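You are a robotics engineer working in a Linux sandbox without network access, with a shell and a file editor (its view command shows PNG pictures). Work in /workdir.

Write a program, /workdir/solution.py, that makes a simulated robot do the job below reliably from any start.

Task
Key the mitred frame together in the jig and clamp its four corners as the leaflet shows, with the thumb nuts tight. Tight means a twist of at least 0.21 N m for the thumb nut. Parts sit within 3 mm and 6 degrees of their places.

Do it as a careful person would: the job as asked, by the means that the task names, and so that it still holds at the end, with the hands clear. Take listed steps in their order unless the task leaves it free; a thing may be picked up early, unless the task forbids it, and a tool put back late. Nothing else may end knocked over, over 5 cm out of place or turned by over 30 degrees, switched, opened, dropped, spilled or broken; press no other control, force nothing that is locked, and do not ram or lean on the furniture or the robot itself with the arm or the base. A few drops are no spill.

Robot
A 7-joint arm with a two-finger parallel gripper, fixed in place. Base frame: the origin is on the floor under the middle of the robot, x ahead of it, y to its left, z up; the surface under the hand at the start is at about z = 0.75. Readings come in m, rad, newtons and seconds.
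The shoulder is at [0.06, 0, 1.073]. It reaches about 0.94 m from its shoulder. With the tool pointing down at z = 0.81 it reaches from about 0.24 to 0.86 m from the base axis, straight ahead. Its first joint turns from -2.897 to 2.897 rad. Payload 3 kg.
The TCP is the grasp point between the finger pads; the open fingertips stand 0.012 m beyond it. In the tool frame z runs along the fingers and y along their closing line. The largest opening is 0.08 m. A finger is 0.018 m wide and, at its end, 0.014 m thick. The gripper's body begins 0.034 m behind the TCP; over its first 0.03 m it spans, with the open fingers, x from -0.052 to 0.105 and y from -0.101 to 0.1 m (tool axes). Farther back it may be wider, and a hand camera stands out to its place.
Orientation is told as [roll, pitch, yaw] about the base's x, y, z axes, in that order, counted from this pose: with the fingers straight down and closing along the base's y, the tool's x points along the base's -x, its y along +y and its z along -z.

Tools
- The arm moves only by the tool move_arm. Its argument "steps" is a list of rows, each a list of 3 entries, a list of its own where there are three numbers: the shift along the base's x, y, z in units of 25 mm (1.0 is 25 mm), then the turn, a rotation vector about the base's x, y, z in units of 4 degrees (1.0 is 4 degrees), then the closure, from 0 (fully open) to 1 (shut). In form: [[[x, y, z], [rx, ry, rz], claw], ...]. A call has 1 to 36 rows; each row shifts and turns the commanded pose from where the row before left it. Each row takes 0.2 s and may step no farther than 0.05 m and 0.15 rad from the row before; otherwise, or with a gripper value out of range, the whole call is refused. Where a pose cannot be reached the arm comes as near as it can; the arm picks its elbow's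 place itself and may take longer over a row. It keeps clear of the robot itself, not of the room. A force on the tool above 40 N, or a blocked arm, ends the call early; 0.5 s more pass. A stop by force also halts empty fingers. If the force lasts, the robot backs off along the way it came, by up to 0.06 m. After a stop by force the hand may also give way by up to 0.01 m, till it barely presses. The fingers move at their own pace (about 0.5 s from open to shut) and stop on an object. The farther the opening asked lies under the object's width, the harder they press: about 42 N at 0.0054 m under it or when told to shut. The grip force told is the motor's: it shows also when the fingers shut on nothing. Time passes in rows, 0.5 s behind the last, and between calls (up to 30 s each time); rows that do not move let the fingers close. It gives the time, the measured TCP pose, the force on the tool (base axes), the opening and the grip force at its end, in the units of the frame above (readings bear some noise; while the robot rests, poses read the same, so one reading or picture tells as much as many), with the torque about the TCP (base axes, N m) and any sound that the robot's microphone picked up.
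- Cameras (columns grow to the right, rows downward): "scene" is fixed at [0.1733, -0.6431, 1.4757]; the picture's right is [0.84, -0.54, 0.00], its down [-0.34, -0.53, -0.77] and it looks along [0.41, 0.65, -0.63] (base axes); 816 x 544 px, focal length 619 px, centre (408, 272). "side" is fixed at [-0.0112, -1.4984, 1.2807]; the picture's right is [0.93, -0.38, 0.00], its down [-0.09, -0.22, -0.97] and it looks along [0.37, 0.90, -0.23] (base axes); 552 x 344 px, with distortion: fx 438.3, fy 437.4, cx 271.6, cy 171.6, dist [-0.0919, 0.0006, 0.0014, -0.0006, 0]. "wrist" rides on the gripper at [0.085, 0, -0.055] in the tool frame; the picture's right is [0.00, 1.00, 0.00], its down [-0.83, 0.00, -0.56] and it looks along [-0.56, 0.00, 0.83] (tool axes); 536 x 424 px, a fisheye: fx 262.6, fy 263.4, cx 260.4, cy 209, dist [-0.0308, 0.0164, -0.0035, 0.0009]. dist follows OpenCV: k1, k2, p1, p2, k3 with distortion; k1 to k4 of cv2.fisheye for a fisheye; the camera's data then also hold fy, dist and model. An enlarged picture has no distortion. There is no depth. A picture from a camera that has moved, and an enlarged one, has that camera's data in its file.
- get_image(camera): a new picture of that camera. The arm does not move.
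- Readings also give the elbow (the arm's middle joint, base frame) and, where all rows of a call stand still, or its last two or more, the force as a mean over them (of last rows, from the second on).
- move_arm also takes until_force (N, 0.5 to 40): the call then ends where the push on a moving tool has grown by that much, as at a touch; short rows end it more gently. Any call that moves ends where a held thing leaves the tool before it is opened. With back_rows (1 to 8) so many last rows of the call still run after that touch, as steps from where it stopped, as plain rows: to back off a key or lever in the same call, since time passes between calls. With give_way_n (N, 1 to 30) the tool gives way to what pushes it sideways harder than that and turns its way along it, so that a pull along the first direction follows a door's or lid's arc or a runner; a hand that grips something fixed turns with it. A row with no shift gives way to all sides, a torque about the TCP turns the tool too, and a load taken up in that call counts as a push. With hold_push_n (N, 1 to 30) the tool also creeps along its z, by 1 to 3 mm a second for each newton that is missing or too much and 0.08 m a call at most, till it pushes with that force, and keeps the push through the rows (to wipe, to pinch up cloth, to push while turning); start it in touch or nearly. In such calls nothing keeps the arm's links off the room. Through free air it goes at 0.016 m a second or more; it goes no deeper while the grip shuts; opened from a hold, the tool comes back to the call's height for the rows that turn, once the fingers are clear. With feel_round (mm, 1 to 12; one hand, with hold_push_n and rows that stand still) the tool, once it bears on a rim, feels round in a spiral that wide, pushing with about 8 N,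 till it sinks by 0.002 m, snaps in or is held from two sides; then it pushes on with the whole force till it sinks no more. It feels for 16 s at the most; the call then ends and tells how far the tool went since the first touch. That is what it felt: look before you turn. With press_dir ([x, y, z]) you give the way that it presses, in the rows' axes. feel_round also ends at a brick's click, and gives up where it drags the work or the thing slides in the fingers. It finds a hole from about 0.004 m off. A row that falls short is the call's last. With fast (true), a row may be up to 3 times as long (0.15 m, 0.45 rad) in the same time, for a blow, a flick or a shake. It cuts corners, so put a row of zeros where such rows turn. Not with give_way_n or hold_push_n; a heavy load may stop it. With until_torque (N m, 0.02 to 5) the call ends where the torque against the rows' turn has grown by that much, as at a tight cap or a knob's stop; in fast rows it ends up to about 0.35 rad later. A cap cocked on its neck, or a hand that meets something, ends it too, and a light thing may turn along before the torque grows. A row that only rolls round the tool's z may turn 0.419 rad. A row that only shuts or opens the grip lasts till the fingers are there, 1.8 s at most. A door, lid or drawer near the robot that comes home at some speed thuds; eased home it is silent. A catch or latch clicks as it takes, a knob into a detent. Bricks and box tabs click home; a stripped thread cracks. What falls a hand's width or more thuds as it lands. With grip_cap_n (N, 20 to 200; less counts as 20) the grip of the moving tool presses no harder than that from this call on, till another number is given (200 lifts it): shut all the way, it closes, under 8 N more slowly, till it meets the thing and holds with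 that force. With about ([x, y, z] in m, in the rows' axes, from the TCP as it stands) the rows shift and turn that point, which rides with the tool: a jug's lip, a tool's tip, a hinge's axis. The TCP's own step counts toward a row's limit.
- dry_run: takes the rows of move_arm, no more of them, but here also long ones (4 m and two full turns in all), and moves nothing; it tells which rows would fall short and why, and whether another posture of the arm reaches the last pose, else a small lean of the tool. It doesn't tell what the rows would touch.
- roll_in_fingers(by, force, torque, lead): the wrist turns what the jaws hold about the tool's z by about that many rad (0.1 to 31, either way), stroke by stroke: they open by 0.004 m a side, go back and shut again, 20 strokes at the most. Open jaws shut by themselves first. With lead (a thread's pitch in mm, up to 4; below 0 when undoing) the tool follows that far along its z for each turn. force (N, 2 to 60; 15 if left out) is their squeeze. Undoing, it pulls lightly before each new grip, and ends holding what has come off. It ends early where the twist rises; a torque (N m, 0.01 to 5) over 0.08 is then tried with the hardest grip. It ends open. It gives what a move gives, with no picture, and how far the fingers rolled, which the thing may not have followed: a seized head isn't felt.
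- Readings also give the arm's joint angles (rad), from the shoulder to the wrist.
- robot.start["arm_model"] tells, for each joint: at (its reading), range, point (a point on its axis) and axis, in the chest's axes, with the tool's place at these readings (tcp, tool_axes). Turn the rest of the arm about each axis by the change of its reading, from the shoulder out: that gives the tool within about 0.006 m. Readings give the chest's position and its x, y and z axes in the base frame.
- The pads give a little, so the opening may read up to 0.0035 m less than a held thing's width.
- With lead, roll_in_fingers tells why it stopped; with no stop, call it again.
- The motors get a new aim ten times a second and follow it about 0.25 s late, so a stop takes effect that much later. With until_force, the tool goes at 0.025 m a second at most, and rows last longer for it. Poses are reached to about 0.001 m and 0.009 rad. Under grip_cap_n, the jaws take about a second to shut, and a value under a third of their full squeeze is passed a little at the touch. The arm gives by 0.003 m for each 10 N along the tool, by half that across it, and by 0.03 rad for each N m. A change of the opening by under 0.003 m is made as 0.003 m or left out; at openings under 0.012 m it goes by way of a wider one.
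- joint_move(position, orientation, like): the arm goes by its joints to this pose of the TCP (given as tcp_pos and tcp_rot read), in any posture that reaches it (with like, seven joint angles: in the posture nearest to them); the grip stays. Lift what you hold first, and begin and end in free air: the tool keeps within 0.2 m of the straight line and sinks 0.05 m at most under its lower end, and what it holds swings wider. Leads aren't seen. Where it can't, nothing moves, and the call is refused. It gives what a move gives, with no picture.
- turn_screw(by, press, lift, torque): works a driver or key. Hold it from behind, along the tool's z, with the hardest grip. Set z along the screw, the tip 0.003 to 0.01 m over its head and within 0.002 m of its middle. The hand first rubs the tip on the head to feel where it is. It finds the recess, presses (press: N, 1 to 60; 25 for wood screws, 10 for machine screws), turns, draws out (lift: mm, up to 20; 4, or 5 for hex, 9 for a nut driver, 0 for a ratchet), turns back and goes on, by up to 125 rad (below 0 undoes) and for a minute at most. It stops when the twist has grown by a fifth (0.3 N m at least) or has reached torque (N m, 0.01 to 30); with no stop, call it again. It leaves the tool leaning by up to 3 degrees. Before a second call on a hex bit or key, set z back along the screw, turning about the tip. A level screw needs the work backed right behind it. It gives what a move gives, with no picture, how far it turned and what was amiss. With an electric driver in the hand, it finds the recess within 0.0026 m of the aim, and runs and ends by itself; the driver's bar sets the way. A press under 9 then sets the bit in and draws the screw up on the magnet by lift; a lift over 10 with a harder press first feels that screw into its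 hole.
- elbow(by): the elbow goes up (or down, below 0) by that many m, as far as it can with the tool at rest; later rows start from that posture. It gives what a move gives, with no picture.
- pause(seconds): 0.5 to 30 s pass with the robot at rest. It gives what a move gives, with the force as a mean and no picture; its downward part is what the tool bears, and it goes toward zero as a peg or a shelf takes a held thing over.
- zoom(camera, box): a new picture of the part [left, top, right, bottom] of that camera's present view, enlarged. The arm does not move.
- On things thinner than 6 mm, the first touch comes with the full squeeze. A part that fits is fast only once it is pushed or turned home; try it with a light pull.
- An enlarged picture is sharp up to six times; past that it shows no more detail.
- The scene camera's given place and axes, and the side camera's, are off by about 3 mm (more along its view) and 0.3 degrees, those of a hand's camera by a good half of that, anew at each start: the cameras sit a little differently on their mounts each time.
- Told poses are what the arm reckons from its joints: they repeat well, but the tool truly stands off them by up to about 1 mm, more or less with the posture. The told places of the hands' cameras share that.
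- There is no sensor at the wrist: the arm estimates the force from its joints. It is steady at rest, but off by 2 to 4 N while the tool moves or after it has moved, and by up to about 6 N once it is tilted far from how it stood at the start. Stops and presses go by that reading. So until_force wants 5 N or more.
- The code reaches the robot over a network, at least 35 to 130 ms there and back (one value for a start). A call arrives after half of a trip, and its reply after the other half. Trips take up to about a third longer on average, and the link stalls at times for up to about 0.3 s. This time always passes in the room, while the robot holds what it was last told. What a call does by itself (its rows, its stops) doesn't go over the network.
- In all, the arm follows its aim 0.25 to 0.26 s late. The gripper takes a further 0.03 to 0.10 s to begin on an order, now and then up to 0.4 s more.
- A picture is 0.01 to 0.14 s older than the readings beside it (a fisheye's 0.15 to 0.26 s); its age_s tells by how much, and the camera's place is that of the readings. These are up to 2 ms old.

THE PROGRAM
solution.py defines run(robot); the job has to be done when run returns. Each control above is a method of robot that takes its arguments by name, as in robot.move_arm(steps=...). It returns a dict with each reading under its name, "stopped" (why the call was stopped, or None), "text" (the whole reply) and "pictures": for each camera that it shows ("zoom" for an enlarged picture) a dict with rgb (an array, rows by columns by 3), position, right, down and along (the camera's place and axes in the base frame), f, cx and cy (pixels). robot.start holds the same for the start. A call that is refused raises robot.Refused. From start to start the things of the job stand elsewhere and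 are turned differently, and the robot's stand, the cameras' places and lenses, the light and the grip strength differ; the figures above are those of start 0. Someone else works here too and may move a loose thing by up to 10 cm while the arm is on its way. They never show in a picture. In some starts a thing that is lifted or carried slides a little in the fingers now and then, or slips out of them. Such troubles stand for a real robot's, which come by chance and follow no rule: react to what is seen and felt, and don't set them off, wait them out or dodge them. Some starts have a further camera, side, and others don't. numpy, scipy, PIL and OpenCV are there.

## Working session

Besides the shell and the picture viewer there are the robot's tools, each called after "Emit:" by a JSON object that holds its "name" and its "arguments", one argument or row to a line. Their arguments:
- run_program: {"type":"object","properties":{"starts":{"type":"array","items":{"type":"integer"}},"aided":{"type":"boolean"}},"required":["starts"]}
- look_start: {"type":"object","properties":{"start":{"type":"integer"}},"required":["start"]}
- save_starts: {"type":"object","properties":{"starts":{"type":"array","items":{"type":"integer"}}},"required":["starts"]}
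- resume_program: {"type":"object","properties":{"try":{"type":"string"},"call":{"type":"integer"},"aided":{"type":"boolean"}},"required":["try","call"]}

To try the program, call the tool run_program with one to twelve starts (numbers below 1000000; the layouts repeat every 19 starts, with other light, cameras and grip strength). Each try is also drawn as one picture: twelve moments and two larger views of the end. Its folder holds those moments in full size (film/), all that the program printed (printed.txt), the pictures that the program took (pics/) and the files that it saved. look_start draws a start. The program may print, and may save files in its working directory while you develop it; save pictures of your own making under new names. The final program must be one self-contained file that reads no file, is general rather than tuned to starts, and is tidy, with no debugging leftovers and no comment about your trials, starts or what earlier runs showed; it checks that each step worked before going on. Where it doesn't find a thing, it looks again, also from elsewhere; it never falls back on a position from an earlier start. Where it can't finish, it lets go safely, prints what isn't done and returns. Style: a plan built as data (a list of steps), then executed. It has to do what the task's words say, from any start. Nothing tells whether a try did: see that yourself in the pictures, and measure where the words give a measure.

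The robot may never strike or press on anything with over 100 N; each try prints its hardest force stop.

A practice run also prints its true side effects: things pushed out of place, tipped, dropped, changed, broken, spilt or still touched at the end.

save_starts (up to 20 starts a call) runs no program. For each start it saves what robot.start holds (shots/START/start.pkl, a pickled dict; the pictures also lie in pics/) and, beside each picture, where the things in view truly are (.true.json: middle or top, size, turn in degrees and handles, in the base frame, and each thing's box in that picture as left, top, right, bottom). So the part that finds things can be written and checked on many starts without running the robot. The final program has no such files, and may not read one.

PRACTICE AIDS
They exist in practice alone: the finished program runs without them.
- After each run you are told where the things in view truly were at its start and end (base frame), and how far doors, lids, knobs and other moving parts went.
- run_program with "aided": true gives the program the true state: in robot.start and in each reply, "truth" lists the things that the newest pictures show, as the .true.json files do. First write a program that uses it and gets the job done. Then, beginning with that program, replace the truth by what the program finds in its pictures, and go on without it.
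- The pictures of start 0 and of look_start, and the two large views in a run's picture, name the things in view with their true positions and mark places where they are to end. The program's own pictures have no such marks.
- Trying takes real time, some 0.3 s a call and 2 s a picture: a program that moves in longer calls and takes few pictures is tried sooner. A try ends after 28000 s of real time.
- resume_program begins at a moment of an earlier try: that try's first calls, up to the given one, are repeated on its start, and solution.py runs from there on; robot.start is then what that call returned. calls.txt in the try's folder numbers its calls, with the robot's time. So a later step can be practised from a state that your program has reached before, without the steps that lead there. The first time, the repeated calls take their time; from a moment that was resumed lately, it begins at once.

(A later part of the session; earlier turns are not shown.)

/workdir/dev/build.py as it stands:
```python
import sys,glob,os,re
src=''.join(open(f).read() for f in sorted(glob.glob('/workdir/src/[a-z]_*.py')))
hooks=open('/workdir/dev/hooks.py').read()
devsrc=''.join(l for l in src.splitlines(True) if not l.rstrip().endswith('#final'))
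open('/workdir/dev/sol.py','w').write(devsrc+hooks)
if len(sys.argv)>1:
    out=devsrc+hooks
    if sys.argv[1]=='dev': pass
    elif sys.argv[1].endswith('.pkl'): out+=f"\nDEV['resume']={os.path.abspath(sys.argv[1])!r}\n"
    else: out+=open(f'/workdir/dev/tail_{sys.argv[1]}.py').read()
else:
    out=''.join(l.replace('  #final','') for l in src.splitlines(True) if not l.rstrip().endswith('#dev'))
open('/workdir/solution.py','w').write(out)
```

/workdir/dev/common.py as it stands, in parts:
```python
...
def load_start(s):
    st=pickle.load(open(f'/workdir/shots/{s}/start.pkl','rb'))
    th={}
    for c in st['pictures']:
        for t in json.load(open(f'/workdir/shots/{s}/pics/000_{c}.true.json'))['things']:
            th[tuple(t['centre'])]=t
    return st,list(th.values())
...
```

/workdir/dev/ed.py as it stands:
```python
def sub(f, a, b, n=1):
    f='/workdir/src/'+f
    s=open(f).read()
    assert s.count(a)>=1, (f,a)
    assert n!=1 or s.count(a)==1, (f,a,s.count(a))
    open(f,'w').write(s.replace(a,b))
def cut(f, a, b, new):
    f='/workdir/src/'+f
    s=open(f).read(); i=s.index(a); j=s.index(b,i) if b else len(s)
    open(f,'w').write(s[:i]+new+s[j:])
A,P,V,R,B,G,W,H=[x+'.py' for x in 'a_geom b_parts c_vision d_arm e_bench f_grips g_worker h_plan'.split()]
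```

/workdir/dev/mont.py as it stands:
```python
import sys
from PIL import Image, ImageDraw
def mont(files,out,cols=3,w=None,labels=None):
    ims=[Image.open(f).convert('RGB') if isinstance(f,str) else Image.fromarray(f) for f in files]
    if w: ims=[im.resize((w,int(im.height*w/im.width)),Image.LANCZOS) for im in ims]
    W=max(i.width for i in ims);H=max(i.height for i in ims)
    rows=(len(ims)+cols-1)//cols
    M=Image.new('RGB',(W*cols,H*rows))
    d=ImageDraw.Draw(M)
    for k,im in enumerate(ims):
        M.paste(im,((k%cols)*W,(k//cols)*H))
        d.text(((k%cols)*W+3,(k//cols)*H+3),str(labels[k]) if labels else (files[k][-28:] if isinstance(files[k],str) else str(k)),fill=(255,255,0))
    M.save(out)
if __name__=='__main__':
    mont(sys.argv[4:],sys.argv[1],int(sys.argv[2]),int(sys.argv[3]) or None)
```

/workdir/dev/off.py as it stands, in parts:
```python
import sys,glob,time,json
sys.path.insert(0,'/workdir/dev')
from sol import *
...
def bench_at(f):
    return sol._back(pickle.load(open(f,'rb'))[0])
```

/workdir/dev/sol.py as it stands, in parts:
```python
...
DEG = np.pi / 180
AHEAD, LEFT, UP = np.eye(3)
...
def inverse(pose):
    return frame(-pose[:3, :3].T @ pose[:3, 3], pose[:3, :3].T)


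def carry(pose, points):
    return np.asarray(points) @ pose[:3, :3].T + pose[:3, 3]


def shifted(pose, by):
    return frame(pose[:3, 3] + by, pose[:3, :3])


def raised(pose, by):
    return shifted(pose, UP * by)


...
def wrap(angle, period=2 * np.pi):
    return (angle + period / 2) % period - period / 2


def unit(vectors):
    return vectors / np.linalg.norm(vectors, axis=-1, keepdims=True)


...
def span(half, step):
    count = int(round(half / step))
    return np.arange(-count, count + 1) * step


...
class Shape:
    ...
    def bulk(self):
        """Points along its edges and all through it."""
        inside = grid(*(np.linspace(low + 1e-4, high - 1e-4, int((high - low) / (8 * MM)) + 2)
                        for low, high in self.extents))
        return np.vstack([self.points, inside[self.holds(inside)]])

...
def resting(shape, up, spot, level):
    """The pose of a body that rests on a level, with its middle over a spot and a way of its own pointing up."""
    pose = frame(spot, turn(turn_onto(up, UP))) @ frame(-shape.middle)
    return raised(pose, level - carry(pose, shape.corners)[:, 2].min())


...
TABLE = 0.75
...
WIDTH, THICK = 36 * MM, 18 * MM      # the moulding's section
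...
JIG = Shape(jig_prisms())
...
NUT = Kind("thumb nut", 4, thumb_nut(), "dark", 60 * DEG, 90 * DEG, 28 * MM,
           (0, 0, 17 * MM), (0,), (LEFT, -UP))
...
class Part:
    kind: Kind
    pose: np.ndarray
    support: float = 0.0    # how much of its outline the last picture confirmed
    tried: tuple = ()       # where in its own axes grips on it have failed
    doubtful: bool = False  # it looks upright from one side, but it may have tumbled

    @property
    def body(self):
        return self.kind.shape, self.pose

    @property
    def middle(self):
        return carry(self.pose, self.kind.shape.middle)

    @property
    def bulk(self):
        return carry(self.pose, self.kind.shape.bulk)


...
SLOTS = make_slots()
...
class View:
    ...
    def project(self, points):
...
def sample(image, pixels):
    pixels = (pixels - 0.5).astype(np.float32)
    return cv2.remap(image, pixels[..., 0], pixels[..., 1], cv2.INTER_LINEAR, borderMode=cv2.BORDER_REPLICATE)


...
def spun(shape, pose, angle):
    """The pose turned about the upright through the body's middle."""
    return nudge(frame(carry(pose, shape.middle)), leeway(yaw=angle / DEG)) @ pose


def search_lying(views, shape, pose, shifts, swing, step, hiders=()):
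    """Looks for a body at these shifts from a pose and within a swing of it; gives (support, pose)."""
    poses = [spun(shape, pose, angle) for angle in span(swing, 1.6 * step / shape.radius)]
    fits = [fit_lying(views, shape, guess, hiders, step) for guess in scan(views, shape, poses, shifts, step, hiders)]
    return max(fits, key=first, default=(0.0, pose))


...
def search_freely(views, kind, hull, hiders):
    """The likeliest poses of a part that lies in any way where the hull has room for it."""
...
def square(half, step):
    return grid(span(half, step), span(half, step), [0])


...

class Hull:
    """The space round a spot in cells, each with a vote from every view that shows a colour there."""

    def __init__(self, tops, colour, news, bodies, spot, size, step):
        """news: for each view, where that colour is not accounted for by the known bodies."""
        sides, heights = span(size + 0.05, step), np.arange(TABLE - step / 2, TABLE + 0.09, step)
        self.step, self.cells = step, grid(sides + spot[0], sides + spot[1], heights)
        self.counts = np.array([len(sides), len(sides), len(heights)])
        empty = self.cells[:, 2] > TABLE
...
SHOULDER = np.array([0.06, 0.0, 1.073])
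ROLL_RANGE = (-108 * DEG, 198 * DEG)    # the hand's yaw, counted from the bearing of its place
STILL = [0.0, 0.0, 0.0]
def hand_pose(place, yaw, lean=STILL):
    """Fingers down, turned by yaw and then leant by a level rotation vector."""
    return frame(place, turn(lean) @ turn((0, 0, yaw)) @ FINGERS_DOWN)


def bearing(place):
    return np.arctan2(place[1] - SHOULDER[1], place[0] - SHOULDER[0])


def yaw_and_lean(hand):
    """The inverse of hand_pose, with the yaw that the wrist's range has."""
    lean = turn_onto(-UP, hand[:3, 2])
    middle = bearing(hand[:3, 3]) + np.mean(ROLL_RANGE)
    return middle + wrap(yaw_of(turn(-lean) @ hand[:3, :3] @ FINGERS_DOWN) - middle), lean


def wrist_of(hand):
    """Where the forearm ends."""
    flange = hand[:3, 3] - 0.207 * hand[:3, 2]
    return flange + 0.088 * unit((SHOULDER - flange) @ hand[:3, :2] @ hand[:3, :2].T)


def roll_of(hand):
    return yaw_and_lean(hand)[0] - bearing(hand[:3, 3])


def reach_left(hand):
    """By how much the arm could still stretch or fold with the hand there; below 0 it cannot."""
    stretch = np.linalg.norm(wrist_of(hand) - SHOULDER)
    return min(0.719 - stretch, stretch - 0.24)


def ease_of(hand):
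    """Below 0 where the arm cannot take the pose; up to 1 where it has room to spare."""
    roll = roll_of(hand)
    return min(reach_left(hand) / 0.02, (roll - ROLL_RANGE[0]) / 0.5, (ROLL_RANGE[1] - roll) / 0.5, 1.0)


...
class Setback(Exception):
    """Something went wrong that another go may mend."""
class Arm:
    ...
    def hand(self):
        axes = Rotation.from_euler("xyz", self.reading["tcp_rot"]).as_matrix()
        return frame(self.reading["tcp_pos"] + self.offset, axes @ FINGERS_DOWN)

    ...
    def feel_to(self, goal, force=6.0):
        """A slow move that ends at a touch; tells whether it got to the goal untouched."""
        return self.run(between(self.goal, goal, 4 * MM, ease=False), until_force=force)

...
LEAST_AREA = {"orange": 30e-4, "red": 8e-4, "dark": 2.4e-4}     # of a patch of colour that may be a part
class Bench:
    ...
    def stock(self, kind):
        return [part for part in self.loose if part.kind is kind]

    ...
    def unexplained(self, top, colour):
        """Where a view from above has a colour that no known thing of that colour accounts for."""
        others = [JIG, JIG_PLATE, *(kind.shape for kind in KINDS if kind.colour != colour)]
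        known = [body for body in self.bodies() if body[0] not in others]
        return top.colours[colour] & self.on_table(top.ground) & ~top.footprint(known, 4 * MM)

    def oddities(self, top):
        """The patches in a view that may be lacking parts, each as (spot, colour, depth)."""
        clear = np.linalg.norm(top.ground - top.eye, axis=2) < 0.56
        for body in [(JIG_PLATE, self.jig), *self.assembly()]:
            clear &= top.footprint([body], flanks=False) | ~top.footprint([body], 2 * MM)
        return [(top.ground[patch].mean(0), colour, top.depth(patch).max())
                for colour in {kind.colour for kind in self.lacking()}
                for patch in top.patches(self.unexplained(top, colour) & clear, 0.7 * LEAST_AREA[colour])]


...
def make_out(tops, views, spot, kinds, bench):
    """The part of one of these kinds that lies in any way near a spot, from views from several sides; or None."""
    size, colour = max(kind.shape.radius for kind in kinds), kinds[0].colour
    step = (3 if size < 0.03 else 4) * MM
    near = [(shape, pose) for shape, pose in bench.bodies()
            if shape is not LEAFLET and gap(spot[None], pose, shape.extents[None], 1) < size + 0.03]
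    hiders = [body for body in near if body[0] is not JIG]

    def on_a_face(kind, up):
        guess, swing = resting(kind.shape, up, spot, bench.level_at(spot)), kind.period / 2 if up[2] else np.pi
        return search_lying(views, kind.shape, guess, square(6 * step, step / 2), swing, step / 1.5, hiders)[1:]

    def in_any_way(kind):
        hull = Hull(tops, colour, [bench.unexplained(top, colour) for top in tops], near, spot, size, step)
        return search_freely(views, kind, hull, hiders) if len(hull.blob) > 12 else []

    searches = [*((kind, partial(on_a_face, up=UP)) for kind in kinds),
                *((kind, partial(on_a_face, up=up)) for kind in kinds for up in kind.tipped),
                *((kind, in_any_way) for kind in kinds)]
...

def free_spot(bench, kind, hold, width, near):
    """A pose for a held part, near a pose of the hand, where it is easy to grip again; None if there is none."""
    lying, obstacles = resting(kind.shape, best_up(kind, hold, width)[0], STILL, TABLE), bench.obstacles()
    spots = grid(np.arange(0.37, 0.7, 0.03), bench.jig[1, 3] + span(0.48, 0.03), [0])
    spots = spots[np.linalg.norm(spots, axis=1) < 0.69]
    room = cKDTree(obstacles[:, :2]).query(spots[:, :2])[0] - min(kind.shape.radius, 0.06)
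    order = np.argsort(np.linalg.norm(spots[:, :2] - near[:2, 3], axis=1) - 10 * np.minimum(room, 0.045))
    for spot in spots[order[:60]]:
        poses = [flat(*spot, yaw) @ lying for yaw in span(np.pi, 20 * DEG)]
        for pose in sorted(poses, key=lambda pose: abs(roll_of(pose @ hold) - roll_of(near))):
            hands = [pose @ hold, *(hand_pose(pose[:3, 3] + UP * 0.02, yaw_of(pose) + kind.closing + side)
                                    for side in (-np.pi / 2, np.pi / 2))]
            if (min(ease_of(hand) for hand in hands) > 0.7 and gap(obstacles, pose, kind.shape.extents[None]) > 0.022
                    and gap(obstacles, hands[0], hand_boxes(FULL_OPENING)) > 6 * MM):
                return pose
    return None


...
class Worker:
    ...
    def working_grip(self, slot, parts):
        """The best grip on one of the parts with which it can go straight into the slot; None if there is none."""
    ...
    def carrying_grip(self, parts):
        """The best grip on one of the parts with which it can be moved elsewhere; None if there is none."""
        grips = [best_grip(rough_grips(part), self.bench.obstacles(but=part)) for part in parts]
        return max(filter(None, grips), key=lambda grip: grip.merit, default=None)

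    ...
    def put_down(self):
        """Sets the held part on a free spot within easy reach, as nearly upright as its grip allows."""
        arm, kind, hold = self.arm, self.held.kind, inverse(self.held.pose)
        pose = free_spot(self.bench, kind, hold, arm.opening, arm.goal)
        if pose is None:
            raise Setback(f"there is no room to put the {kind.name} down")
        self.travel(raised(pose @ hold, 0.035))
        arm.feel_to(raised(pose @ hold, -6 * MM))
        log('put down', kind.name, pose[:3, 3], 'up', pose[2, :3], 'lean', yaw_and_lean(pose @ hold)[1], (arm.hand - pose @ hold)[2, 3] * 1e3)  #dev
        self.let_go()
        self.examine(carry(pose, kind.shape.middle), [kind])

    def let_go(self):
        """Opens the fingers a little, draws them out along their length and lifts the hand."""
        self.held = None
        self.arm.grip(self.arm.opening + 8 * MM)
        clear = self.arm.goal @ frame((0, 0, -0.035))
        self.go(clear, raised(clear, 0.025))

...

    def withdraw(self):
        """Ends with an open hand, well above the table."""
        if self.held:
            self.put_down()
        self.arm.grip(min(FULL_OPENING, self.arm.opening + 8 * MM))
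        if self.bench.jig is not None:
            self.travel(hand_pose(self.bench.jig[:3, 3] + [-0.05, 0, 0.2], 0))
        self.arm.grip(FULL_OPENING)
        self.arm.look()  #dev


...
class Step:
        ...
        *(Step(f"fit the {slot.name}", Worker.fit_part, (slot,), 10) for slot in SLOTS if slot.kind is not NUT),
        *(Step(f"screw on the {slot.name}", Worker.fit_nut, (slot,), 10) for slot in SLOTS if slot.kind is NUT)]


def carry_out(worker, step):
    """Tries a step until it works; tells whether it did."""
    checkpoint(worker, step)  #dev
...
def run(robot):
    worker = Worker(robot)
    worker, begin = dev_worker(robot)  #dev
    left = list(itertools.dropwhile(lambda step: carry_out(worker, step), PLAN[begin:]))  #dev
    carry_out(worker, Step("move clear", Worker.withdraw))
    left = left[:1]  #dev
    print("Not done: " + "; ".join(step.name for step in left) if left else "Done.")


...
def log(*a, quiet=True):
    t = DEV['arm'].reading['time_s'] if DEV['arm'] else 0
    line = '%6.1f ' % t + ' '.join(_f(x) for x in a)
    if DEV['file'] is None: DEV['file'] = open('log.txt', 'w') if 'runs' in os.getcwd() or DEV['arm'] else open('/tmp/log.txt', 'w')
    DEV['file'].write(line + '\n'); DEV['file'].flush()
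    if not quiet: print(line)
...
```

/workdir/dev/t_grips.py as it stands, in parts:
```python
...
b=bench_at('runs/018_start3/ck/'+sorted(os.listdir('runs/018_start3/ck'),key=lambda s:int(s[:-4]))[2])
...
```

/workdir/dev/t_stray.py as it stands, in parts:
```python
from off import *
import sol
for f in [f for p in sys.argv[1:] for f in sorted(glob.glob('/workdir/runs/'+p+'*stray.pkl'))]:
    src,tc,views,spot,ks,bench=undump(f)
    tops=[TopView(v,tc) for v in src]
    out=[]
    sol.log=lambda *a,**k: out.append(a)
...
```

View /workdir/viz/t1.png

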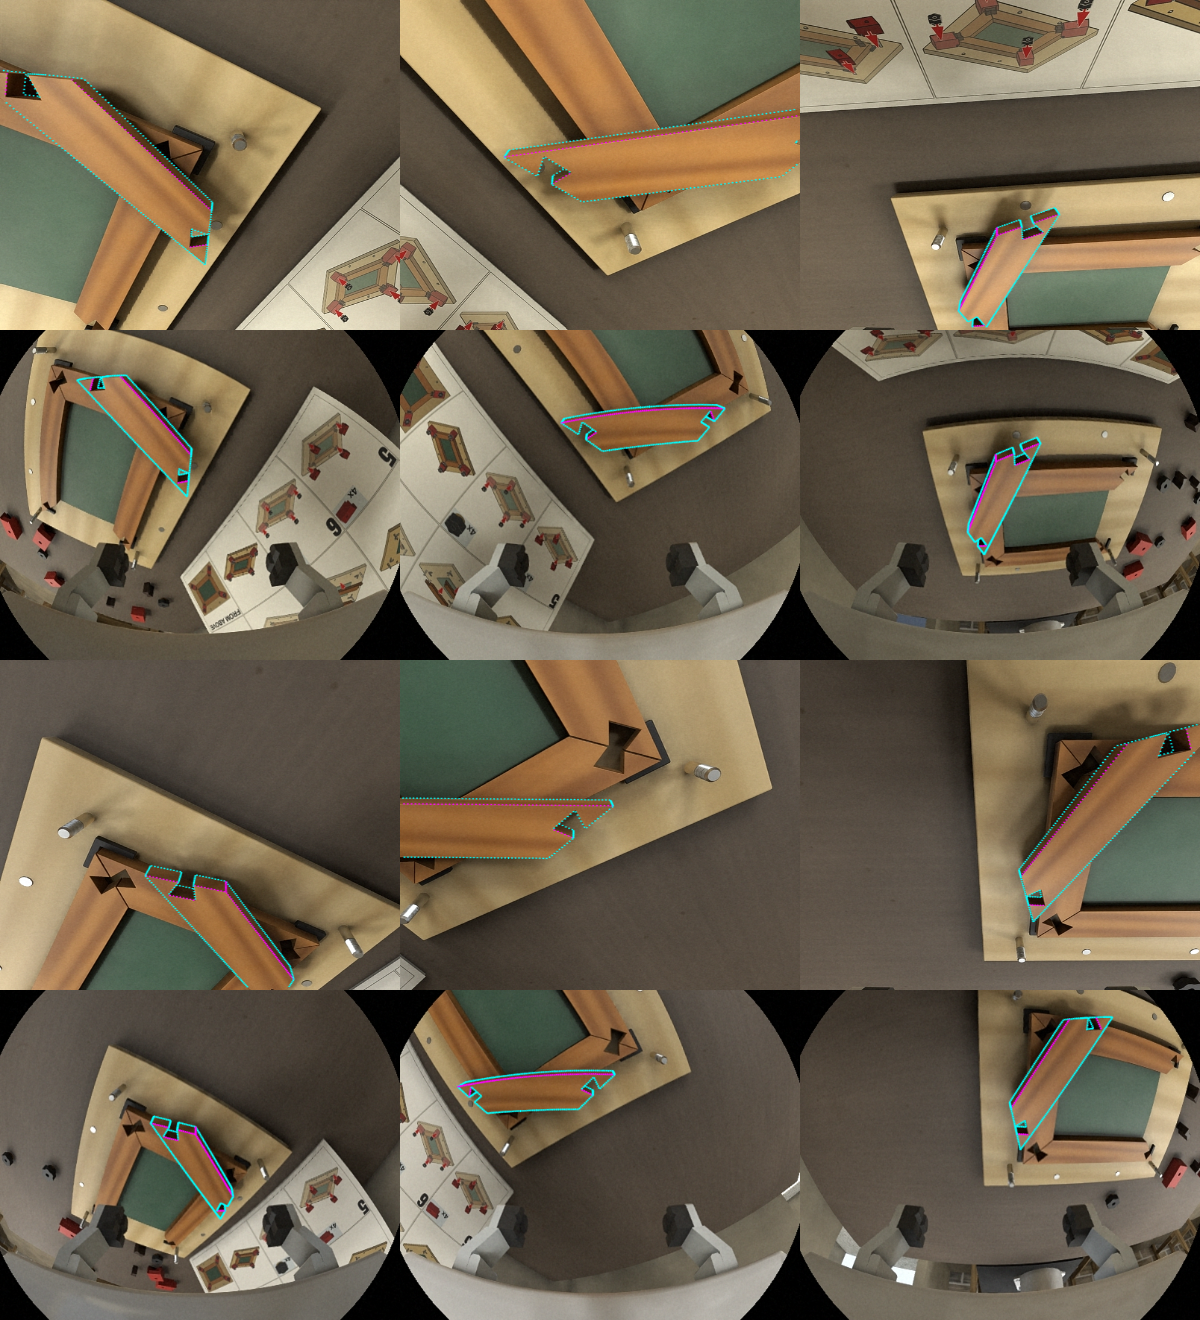

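```bash
cd /workdir; cp -r src /tmp/src_bak6; cat > /tmp/e1.py <<'E'
import sys; sys.path.insert(0,'/workdir/dev')
from ed import *
print(A,P,V,R,B,G,W,H)
sub(R,'''def ease_of(hand):
    """Below 0 where the arm cannot take the pose; up to 1 where it has room to spare."""
    roll = roll_of(hand)
    return min(reach_left(hand) / 0.02, (roll - ROLL_RANGE[0]) / 0.5, (ROLL_RANGE[1] - roll) / 0.5, 1.0)
''','''def bend_left(hand):
    """By how much the wrist could still bend back with the hand there and the elbow up; below 0 it cannot."""
    to_wrist, (upper, fore) = wrist_of(hand) - SHOULDER, ARM_LENGTHS
    stretch, outwards = np.linalg.norm(to_wrist), unit(to_wrist * [1, 1, 0])
    at_wrist = np.arccos(np.clip((stretch ** 2 + fore ** 2 - upper ** 2) / (2 * stretch * fore), -1, 1))
    forearm, fingers = (np.arctan2(way @ outwards, -way[2]) for way in (to_wrist, hand[:3, 2]))
    return forearm - at_wrist - fingers + BACK_BEND


def ease_of(hand):
    """Below 0 where the arm cannot take the pose; up to 1 where it has room to spare."""
    roll = roll_of(hand)
    return min(reach_left(hand) / 0.02, bend_left(hand) / 0.25,
               (roll - ROLL_RANGE[0]) / 0.5, (ROLL_RANGE[1] - roll) / 0.5, 1.0)
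''')
sub(R,'''ROLL_RANGE = (''','''ARM_LENGTHS = (0.3266, 0.3928)          # from the shoulder to the elbow, and on to the wrist
BACK_BEND = 18 * DEG                    # of the fingers, from the line through the elbow and the wrist
ROLL_RANGE = (''')
sub(B,'''0.7 * LEAST_AREA[colour])]''','''min(0.7 * LEAST_AREA[colour], 6e-4))]''')
sub(V,'''class Hull:''','''def best_cover(tops, colour, news, shape, pose):
    """The pose, shifted level and spun, in which a shape covers the most news without leaving their colour."""
    shifts = square(shape.radius + 0.03, shape.radius / 15)
    points = shape.bulk[np.linspace(0, len(shape.bulk) - 1, 50).astype(int)]
    worths = [np.where(top.colours[colour], new, np.float32(-1)) * top.valid for top, new in zip(tops, news)]
    poses = [spun(shape, pose, angle) for angle in span(np.pi, 0.14)]
    scores = np.array([sum(sample(worth, top.project(carry(pose, points) + shifts[:, None])).sum(1)
                           for top, worth in zip(tops, worths)) for pose in poses])
    return shifted(poses[scores.max(1).argmax()], shifts[scores.max(0).argmax()])


class Hull:''')
sub(B,'''    def in_any_way(kind):
        hull = Hull(tops, colour, [bench.unexplained(top, colour) for top in tops], near, spot, size, step)
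        return search_freely(views, kind, hull, hiders) if len(hull.blob) > 12 else []

    searches = [*((kind, partial(on_a_face, up=UP)) for kind in kinds),
''','''    def on_the_frame(kind):
        guess = best_cover(tops, colour, news, kind.shape, resting(kind.shape, UP, spot, bench.jig[2, 3] + THICK))
        return search_lying(views, kind.shape, guess, square(6 * step, step / 2), kind.period / 2, step / 1.5, hiders)[1:]

    def in_any_way(kind):
        hull = Hull(tops, colour, news, near, spot, size, step)
        return search_freely(views, kind, hull, hiders) if len(hull.blob) > 12 else []

    searches = [*((kind, partial(on_a_face, up=UP)) for kind in kinds),
                *((kind, on_the_frame) for kind in kinds if bench.fitted and any(body[0] is JIG for body in near)),
''')
sub(B,'''    hiders = [body for body in near if body[0] is not JIG]
''','''    hiders = [body for body in near if body[0] is not JIG]
    news = [bench.unexplained(top, colour) for top in tops]
''')
sub(G,'''def free_spot(bench, kind, hold, width, near):
    """A pose for a held part, near a pose of the hand, where it is easy to grip again; None if there is none."""
''','''def free_spot(bench, held, width, near):
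    """A pose for a held part, near a pose of the hand, where it is easy to grip again; None if there is none."""
    kind, hold = held.kind, inverse(held.pose)
''')
sub(G,'''    spots = spots[np.linalg.norm(spots, axis=1) < 0.69]
''','''    spots = spots[np.linalg.norm(spots, axis=1) < 0.69]
    for pose in held.tried:
        spots = spots[np.linalg.norm(spots[:, :2] - pose[:2, 3], axis=1) > 0.1]
''')
sub(W,'''        pose = free_spot(self.bench, kind, hold, arm.opening, arm.goal)
        if pose is None:
            raise Setback(f"there is no room to put the {kind.name} down")
''','''        pose = free_spot(self.bench, self.held, arm.opening, arm.goal)
        if pose is None:
            raise Setback(f"there is no room to put the {kind.name} down")
        self.held.tried += (pose,)
''')
sub(P,'''    tried: tuple = ()       # where in its own axes grips on it have failed''','''    tried: tuple = ()       # the holds that have failed on it; once it is held, the places that have''')
sub(W,'''    def withdraw(self):
        """Ends with an open hand, well above the table."""
        if self.held:
            self.put_down()
''','''    def unload(self):
        if self.held:
            self.put_down()

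    def withdraw(self):
        """Ends with an open hand, well above the table. What is still held is set down where it is."""
        if self.held:
            self.arm.feel_to(raised(self.arm.goal, TABLE - self.arm.goal[2, 3]))
            self.let_go()
''')
sub(H,'''if slot.kind is NUT)]

''','''if slot.kind is NUT)]
ENDING = [Step("put down what is held", Worker.unload),
          Step("move clear", Worker.withdraw)]

''')
sub(H,'''    carry_out(worker, Step("move clear", Worker.withdraw))
''','''    left += [step for step in ENDING if not carry_out(worker, step)]
''')
E
python3 /tmp/e1.py; python3 dev/build.py drops; cat > dev/t_bend.py <<'E'
from off import *
import re
print(bend_left(hand_pose((0.4805,0.0652,1.0234),0))-BACK_BEND-12.1*DEG, 'should be 0.916')
for r in (0.37,0.4,0.45,0.5,0.6,0.7):
    print(r,[round(bend_left(hand_pose((r,0,0.77),0,(0,-l*DEG,0)))-BACK_BEND-12.1*DEG,2) for l in (0,20,35,50)],[round(ease_of(hand_pose((r,0,0.77),0,(0,-l*DEG,0))),2) for l in (0,20,35,50)])
print([(round(j['range'][0],2),round(j['range'][1],2)) for j in load_start(0)[0]['arm_model']['joints']] if 'joints' in load_start(0)[0]['arm_model'] else load_start(0)[0]['arm_model'])
E
dev/py dev/t_bend.py; grep -m3 " short \[" runs/031_start45/log.txt | cut -c1-300; dev/py dev/t_stray.py '031_start41/dumps/00[2-4]' '031_start52/dumps/00[2-4]'
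```

```text
a_geom.py b_parts.py c_vision.py d_arm.py e_bench.py f_grips.py g_worker.py h_plan.py
0.9155591568427004 should be 0.916
0.37 [np.float64(-0.03), np.float64(-0.7), np.float64(-1.23), np.float64(-0.95)] [np.float64(0.09), np.float64(-1.55), np.float64(-2.81), np.float64(-1.7)]
0.4 [np.float64(0.03), np.float64(-0.61), np.float64(-1.12), np.float64(-0.89)] [1.0, np.float64(-0.38), np.float64(-2.38), np.float64(-1.47)]
0.45 [np.float64(0.12), np.float64(-0.48), np.float64(-0.96), np.float64(-1.4)] [1.0, np.float64(0.17), np.float64(-1.75), np.float64(-3.5)]
0.5 [np.float64(0.2), np.float64(-0.37), np.float64(-0.83), np.float64(-1.25)] [1.0, np.float64(0.61), np.float64(-1.21), np.float64(-2.9)]
0.6 [np.float64(0.38), np.float64(-0.17), np.float64(-0.59), np.float64(-0.99)] [1.0, 1.0, np.float64(-0.26), np.float64(-1.86)]
0.7 [np.float64(0.58), np.float64(0.03), np.float64(-0.37), np.float64(-0.75)] [1.0, 1.0, np.float64(0.61), np.float64(-0.92)]
{'at': [0.14608, -0.30683, 0.00803, 2.53352, 0.00279, 0.91682, 0.15149], 'range': [[-2.86234, 2.86234], [-1.72788, 1.72788], [-2.86234, 2.86234], [0.10472, 3.03687], [-2.86234, 2.86234], [-0.57596, 3.12414], [-3.64774, 2.07694]], 'point': [[0.06, 0.0, 0.0], [0.06, 0.0, 0.0], [-0.0344, -0.0139, 0.3012], [0.0433, -0.0018, 0.3262], [0.3938, 0.0521, 0.1573], [0.3938, 0.0521, 0.1573], [0.4806, 0.0653, 0.0502]], 'axis': [[0.0, 0.0, 1.0], [-0.1455, 0.9894, 0.0], [-0.2988, -0.0439, 0.9533], [-0.153, 0.9882, -0.0024], [0.7834, 0.1198, -0.6099], [-0.1513, 0.9885, -0.0001], [-0.0019, -0.0004, -1.0]], 'slides': [False, False, False, False, False, False, False], 'tcp': [0.4804, 0.0653, -0.0498], 'tool_axes': [[-1.0, -0.0004, 0.0019], [-0.0004, 1.0, -0.0004], [-0.0019, -0.0004, -1.0]]}
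1163.8 short [0.4994,-0.1045,0.8381] [0.477,-0.0965,0.8014] ((2.795397772678083), array([-0.29611335, -0.82089002,  0.        ])) 0.053 [-0.3,0.32,0.06,2.81,0.,-0.56,-1.25] row 16 (row 16: joint 6 at its end (1 is at the shoulder); short by 0.002 m and 0.07 rad)
1165.1 short [0.4994,-0.1048,0.8395] [0.477,-0.0965,0.8014] ((2.795397772678083), array([-0.29611335, -0.82089002,  0.        ])) 0.053 [-0.29,0.32,0.05,2.81,-0.,-0.57,-1.31] row 3 (row 3: joint 6 at its end (1 is at the shoulder); short by 0.003 m and 0.122 rad)
1166.4 short [0.4996,-0.1044,0.8406] [0.479,-0.0907,0.8085] ((2.448332357108478), array([-0.55767483, -0.6712245 ,  0.        ])) 0.039 [-0.13,0.31,-0.09,2.81,-0.01,-0.57,-1.33] row 3 (row 3: joint 6 at its end (1 is at the shoulder); short by 0.003 m and 0.105 rad)
31s41 002 3s short 0.86 [0.722,0.144,0.795] 2nd 0.00
31s41 003 3s short 0.86 [0.722,0.144,0.795] 2nd 0.00
31s41 004 3s short 0.85 [0.722,0.144,0.795] 2nd 0.00
31s52 002 3s short 0.86 [0.696,0.1,0.795] 2nd 0.00
31s52 003 3s short 0.87 [0.696,0.1,0.795] 2nd 0.00
31s52 004 3s short 0.88 [0.695,0.1,0.795] 2nd 0.00
```

```bash
cd /workdir; cat > dev/t_bend.py <<'E'
from off import *
import re
rows=[]
for f in sorted(glob.glob('/workdir/runs/0[23]*/log.txt')):
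    for l in open(f):
        m=re.search(r'(put down|picked) ([a-z -]+) (\[\S+\]) up \S+ lean (\[\S+\])',l)
        if m:
            at,lean=np.array(eval(m[3])),np.array(eval(m[4]))
            h=hand_pose(at+UP*(0.025 if m[1]=='put down' else 0.008),0,lean)
            rows.append((bend_left(h),m[1],m[2],np.linalg.norm(at[:2]).round(2),(np.linalg.norm(lean)/DEG).round(),(wrap(np.arctan2(h[1,2],h[0,2])-bearing(at))/DEG).round(),f.split('/')[-2]))
rows.sort()
print(len(rows))
for r in rows[:25]: print('%.2f'%r[0],*r[1:])
E
dev/py dev/t_bend.py
```

```text
484
0.11 put down butterfly key 0.68 36.0 -9.0 022_start8
0.16 put down hold-down 0.68 50.0 -45.0 025_start11
0.18 picked thumb nut 0.53 22.0 15.0 031_start45
0.23 picked butterfly key 0.49 20.0 32.0 022_start8
0.24 put down hold-down 0.68 40.0 -36.0 031_start43
0.27 put down hold-down 0.67 30.0 -5.0 029_start28
0.29 picked butterfly key 0.63 25.0 -10.0 022_start8
0.34 put down butterfly key 0.68 30.0 20.0 029_start23
0.38 put down hold-down 0.69 30.0 -25.0 029_start28
0.39 put down hold-down 0.7 28.0 -16.0 025_start13
0.44 put down thumb nut 0.69 25.0 -17.0 031_start45
0.44 put down butterfly key 0.67 50.0 -58.0 031_start45
0.46 put down short moulding 0.69 25.0 -13.0 029_start31
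0.46 put down short moulding 0.69 25.0 -12.0 025_start12
0.53 put down butterfly key 0.6 30.0 -57.0 029_start20
0.53 put down short moulding 0.68 25.0 -34.0 024_start10
0.53 picked thumb nut 0.39 0.0 18.0 029_start28
0.53 picked thumb nut 0.39 0.0 -21.0 029_start35
0.54 picked long moulding 0.39 0.0 -21.0 031_start43
0.54 put down thumb nut 0.67 20.0 -21.0 020_start7
0.55 put down thumb nut 0.49 10.0 48.0 020_start7
0.55 put down thumb nut 0.67 20.0 -23.0 031_start45
0.55 picked hold-down 0.39 0.0 21.0 029_start20
0.55 picked butterfly key 0.81 30.0 -3.0 024_start10
0.56 picked hold-down 0.39 0.0 23.0 025_start11
```

```bash
cd /workdir; ls -t dev/*.py | head -40 | tr '\n' ' '; echo; grep -l "free_spot" dev/t_*.py; for f in $(grep -l "free_spot" dev/t_*.py); do echo "== $f"; cat $f; done | head -90
```

```text
dev/t_bend.py dev/sol.py dev/t_top.py dev/t_odd.py dev/tail_probe.py dev/t_stray.py dev/t_col.py dev/hooks.py dev/t_grips.py dev/tail_exp.py dev/t_cal2.py dev/t_cal.py dev/tail_drops.py dev/ed.py dev/off.py dev/build.py dev/tail_try.py dev/dims.py dev/bench_id.py dev/tail_survey.py dev/tail_collect.py dev/m4.py dev/m3.py dev/m2.py dev/m1.py dev/v1.py dev/v0.py dev/basic.py dev/common.py dev/mont.py 
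dev/t_grips.py
== dev/t_grips.py
from off import *
import time
b=bench_at('runs/018_start3/ck/'+sorted(os.listdir('runs/018_start3/ck'),key=lambda s:int(s[:-4]))[2])
for k,ax in ((KEY,(0,0,0)),(KEY,(0,90,0)),(KEY,(90,0,0)),(NUT,(90,0,0)),(NUT,(0,90,0)),(NUT,(180,0,0)),(NUT,(52,0,0)),(HOLD_DOWN,(90,0,0)),(HOLD_DOWN,(0,-90,0)),(HOLD_DOWN,(180,0,0)),(SHORT,(90,0,0)),(LONG,(-90,0,0)),(LONG,(0,8,0)),(LONG,(20,0,0))):
    pose=flat(0.45,-0.05,0,0.4)@frame(axes=turn(np.array(ax)*DEG))@frame(-k.shape.middle); pose=raised(pose,TABLE-carry(pose,k.shape.corners)[:,2].min())
    t=time.time();p=Part(k,pose); best=best_grip(rough_grips(p),np.zeros((0,3)))
    if not best: print(k.name,ax,None); continue
    m=free_spot(b,k,best.hold,best.width,best.hand)
    print(k.name,ax,'%.2f lean %.0f w %.1f left %.0f lean %.0f room %.1f t %.1f'%(best.merit,np.linalg.norm(yaw_and_lean(best.hand)[1])/DEG,best.width*1e3,np.arccos(min(1,m[2,2]))/DEG,np.linalg.norm(yaw_and_lean(m@best.hold)[1])/DEG, (lowest(m@best.hold,hand_boxes(best.width+.008))-TABLE)*1e3,time.time()-t),best.hold[:3,3]*1e3)
```

```bash
cd /workdir; sed -i 's/free_spot(b,k,best.hold,best.width,best.hand)/free_spot(b,Part(k,inverse(best.hold)),best.width,best.hand)/' dev/t_grips.py; cat > dev/t_plan.py <<'E'
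from off import *
import sol
from multiprocessing import Pool
def benches():
    out={}
    for d in sorted(glob.glob('/workdir/runs/0[12]*_start*')+glob.glob('/workdir/runs/03*_start*')):
        s=int(d.split('start')[1])%19
        for f in sorted(glob.glob(d+'/ck/*.pkl'),key=lambda s:int(s.split('/')[-1][:-4]))[:4]:
            try: b=bench_at(f)
            except Exception as e: continue
            if len(b.loose)==16 and b.leaflet is not None: out[s]=f; break
    return out
def one(a):
    s,f=a; b=bench_at(f); w=Worker.__new__(Worker); w.bench=b; out=[]
    for slot in SLOTS:
        parts=b.stock(slot.kind)
        g=w.working_grip(slot,parts)
        if not g:
            g=w.carrying_grip(parts)
            if not g: out.append('NOGRIP '+slot.name); b.loose.remove(parts[0]); b.fitted[slot]=slot.place; continue
            b.loose.remove(g.part)
            m=free_spot(b,Part(slot.kind,inverse(g.hold)),g.width,g.hand)
            out.append('%s r%.2f lean%.0f %s'%(slot.kind.name[:5],np.linalg.norm(g.part.middle[:2]),np.linalg.norm(yaw_and_lean(g.hand)[1])/DEG,'NOSPOT' if m is None else 'up%.2f e%.1f'%(m[2,2],ease_of(m@g.hold))))
        else: b.loose.remove(g.part)
        b.fitted[slot]=slot.place
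    return s,out
B=benches(); print(sorted(B))
for s,o in Pool(4).map(one,sorted(B.items())): print(s,'; '.join(o))
E
nproc; time dev/py dev/t_plan.py; dev/py dev/t_grips.py
```

```text
2
[0, 1, 2, 3, 4, 5, 7, 8, 9, 10, 11, 12, 13, 14, 15, 16, 17]
0 hold- r0.88 lean30 up1.00 e1.0
1 butte r0.89 lean30 up1.00 e1.0; hold- r0.37 lean10 up1.00 e1.0
2 butte r0.85 lean20 up1.00 e1.0; butte r0.86 lean20 up1.00 e1.0; hold- r0.92 lean20 up1.00 e1.0; thumb r0.93 lean30 up1.00 e1.0
3 butte r0.86 lean20 up1.00 e1.0; hold- r0.94 lean45 up1.00 e1.0; thumb r0.93 lean30 up1.00 e1.0
4 butte r0.90 lean30 up1.00 e1.0; hold- r0.88 lean20 up1.00 e1.0
5 short r0.88 lean21 up1.00 e1.0; hold- r0.91 lean40 up1.00 e1.0; thumb r0.85 lean10 up1.00 e1.0
7 short r0.91 lean30 up1.00 e1.0; hold- r0.44 lean0 up1.00 e1.0; thumb r0.89 lean20 up1.00 e1.0; thumb r0.92 lean25 up1.00 e1.0
8 butte r0.93 lean30 up1.00 e0.9; butte r0.94 lean35 up1.00 e1.0
9 butte r0.85 lean5 up1.00 e1.0; butte r0.86 lean10 up1.00 e1.0; hold- r0.91 lean30 up1.00 e1.0; hold- r0.91 lean30 up1.00 e1.0
10 short r0.91 lean25 up1.00 e1.0; butte r0.87 lean20 up1.00 e1.0; hold- r0.91 lean25 up1.00 e1.0
11 hold- r0.36 lean10 up1.00 e1.0; hold- r0.92 lean50 up1.00 e1.0
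12 short r0.91 lean25 up1.00 e1.0; butte r0.84 lean0 up1.00 e1.0; butte r0.90 lean45 up1.00 e1.0; hold- r0.59 lean0 up1.00 e1.0
13 butte r0.95 lean40 up1.00 e1.0; hold- r0.95 lean31 up1.00 e1.0
14 hold- r0.94 lean31 up1.00 e1.0; thumb r0.35 lean10 up1.00 e1.0
15 short r0.87 lean20 up1.00 e1.0; butte r0.85 lean5 up1.00 e1.0; hold- r0.86 lean11 up1.00 e1.0; thumb r0.94 lean30 up1.00 e1.0
16 short r0.85 lean11 up1.00 e1.0; thumb r0.32 lean20 up1.00 e1.0
17 short r0.93 lean30 up1.00 e1.0; butte r0.95 lean40 up1.00 e1.0
butterfly key (0, 0, 0) 1.28 lean 0 w 24.0 left 0 lean 0 room 9.0 t 2.4 [ 0.  0. 21.]
butterfly key (0, 90, 0) -0.34 lean 50 w 16.0 left 10 lean 30 room 2.1 t 1.6 [-11.889   0.     14.375]
butterfly key (90, 0, 0) 0.12 lean 25 w 24.0 left 15 lean 50 room 5.1 t 0.9 [ 0.    15.679 14.375]
thumb nut (90, 0, 0) -0.46 lean 22 w 28.9 left 16 lean 50 room 1.7 t 2.2 [-4.972 13.238 10.468]
thumb nut (0, 90, 0) -0.49 lean 40 w 28.9 left 25 lean 25 room 1.5 t 2.2 [-7.878  0.     9.5  ]
thumb nut (180, 0, 0) -4.43 lean 30 w 28.9 left 100 lean 51 room 1.8 t 2.2 [ 0.     0.    -6.163]
thumb nut (52, 0, 0) 0.98 lean 10 w 28.9 left 0 lean 48 room 2.8 t 2.2 [ 2.617  8.755 17.521]
hold-down (90, 0, 0) -0.18 lean 30 w 63.6 left 10 lean 50 room 4.3 t 4.7 [ 9.8    5.163 15.   ]
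hold-down (0, -90, 0) -0.54 lean 31 w 40.0 left 0 lean 56 room 1.7 t 6.6 [24.853 -3.071 23.81 ]
hold-down (180, 0, 0) -5.08 lean 30 w 63.6 left 100 lean 50 room 9.2 t 2.9 [9.8   0.    4.837]
short moulding (90, 0, 0) -1.99 lean 0 w 18.0 left 55 lean 35 room 7.0 t 2.8 [ 0. 21.  9.]
long moulding (-90, 0, 0) -1.99 lean 0 w 18.0 left 55 lean 35 room 7.0 t 1.3 [  0. -21.   9.]
long moulding (0, 8, 0) 1.57 lean 0 w 36.0 left 0 lean 8 room 1.8 t 0.7 [-0.835  0.    14.942]
long moulding (20, 0, 0) 1.09 lean 5 w 36.0 left 0 lean 0 room 6.1 t 0.7 [ 0.     0.8   18.144]
real	0m41.474s
user	1m20.220s
sys	0m1.142s
```

```bash
cd /workdir; python3 dev/build.py drops
```

```text
(no output)
```

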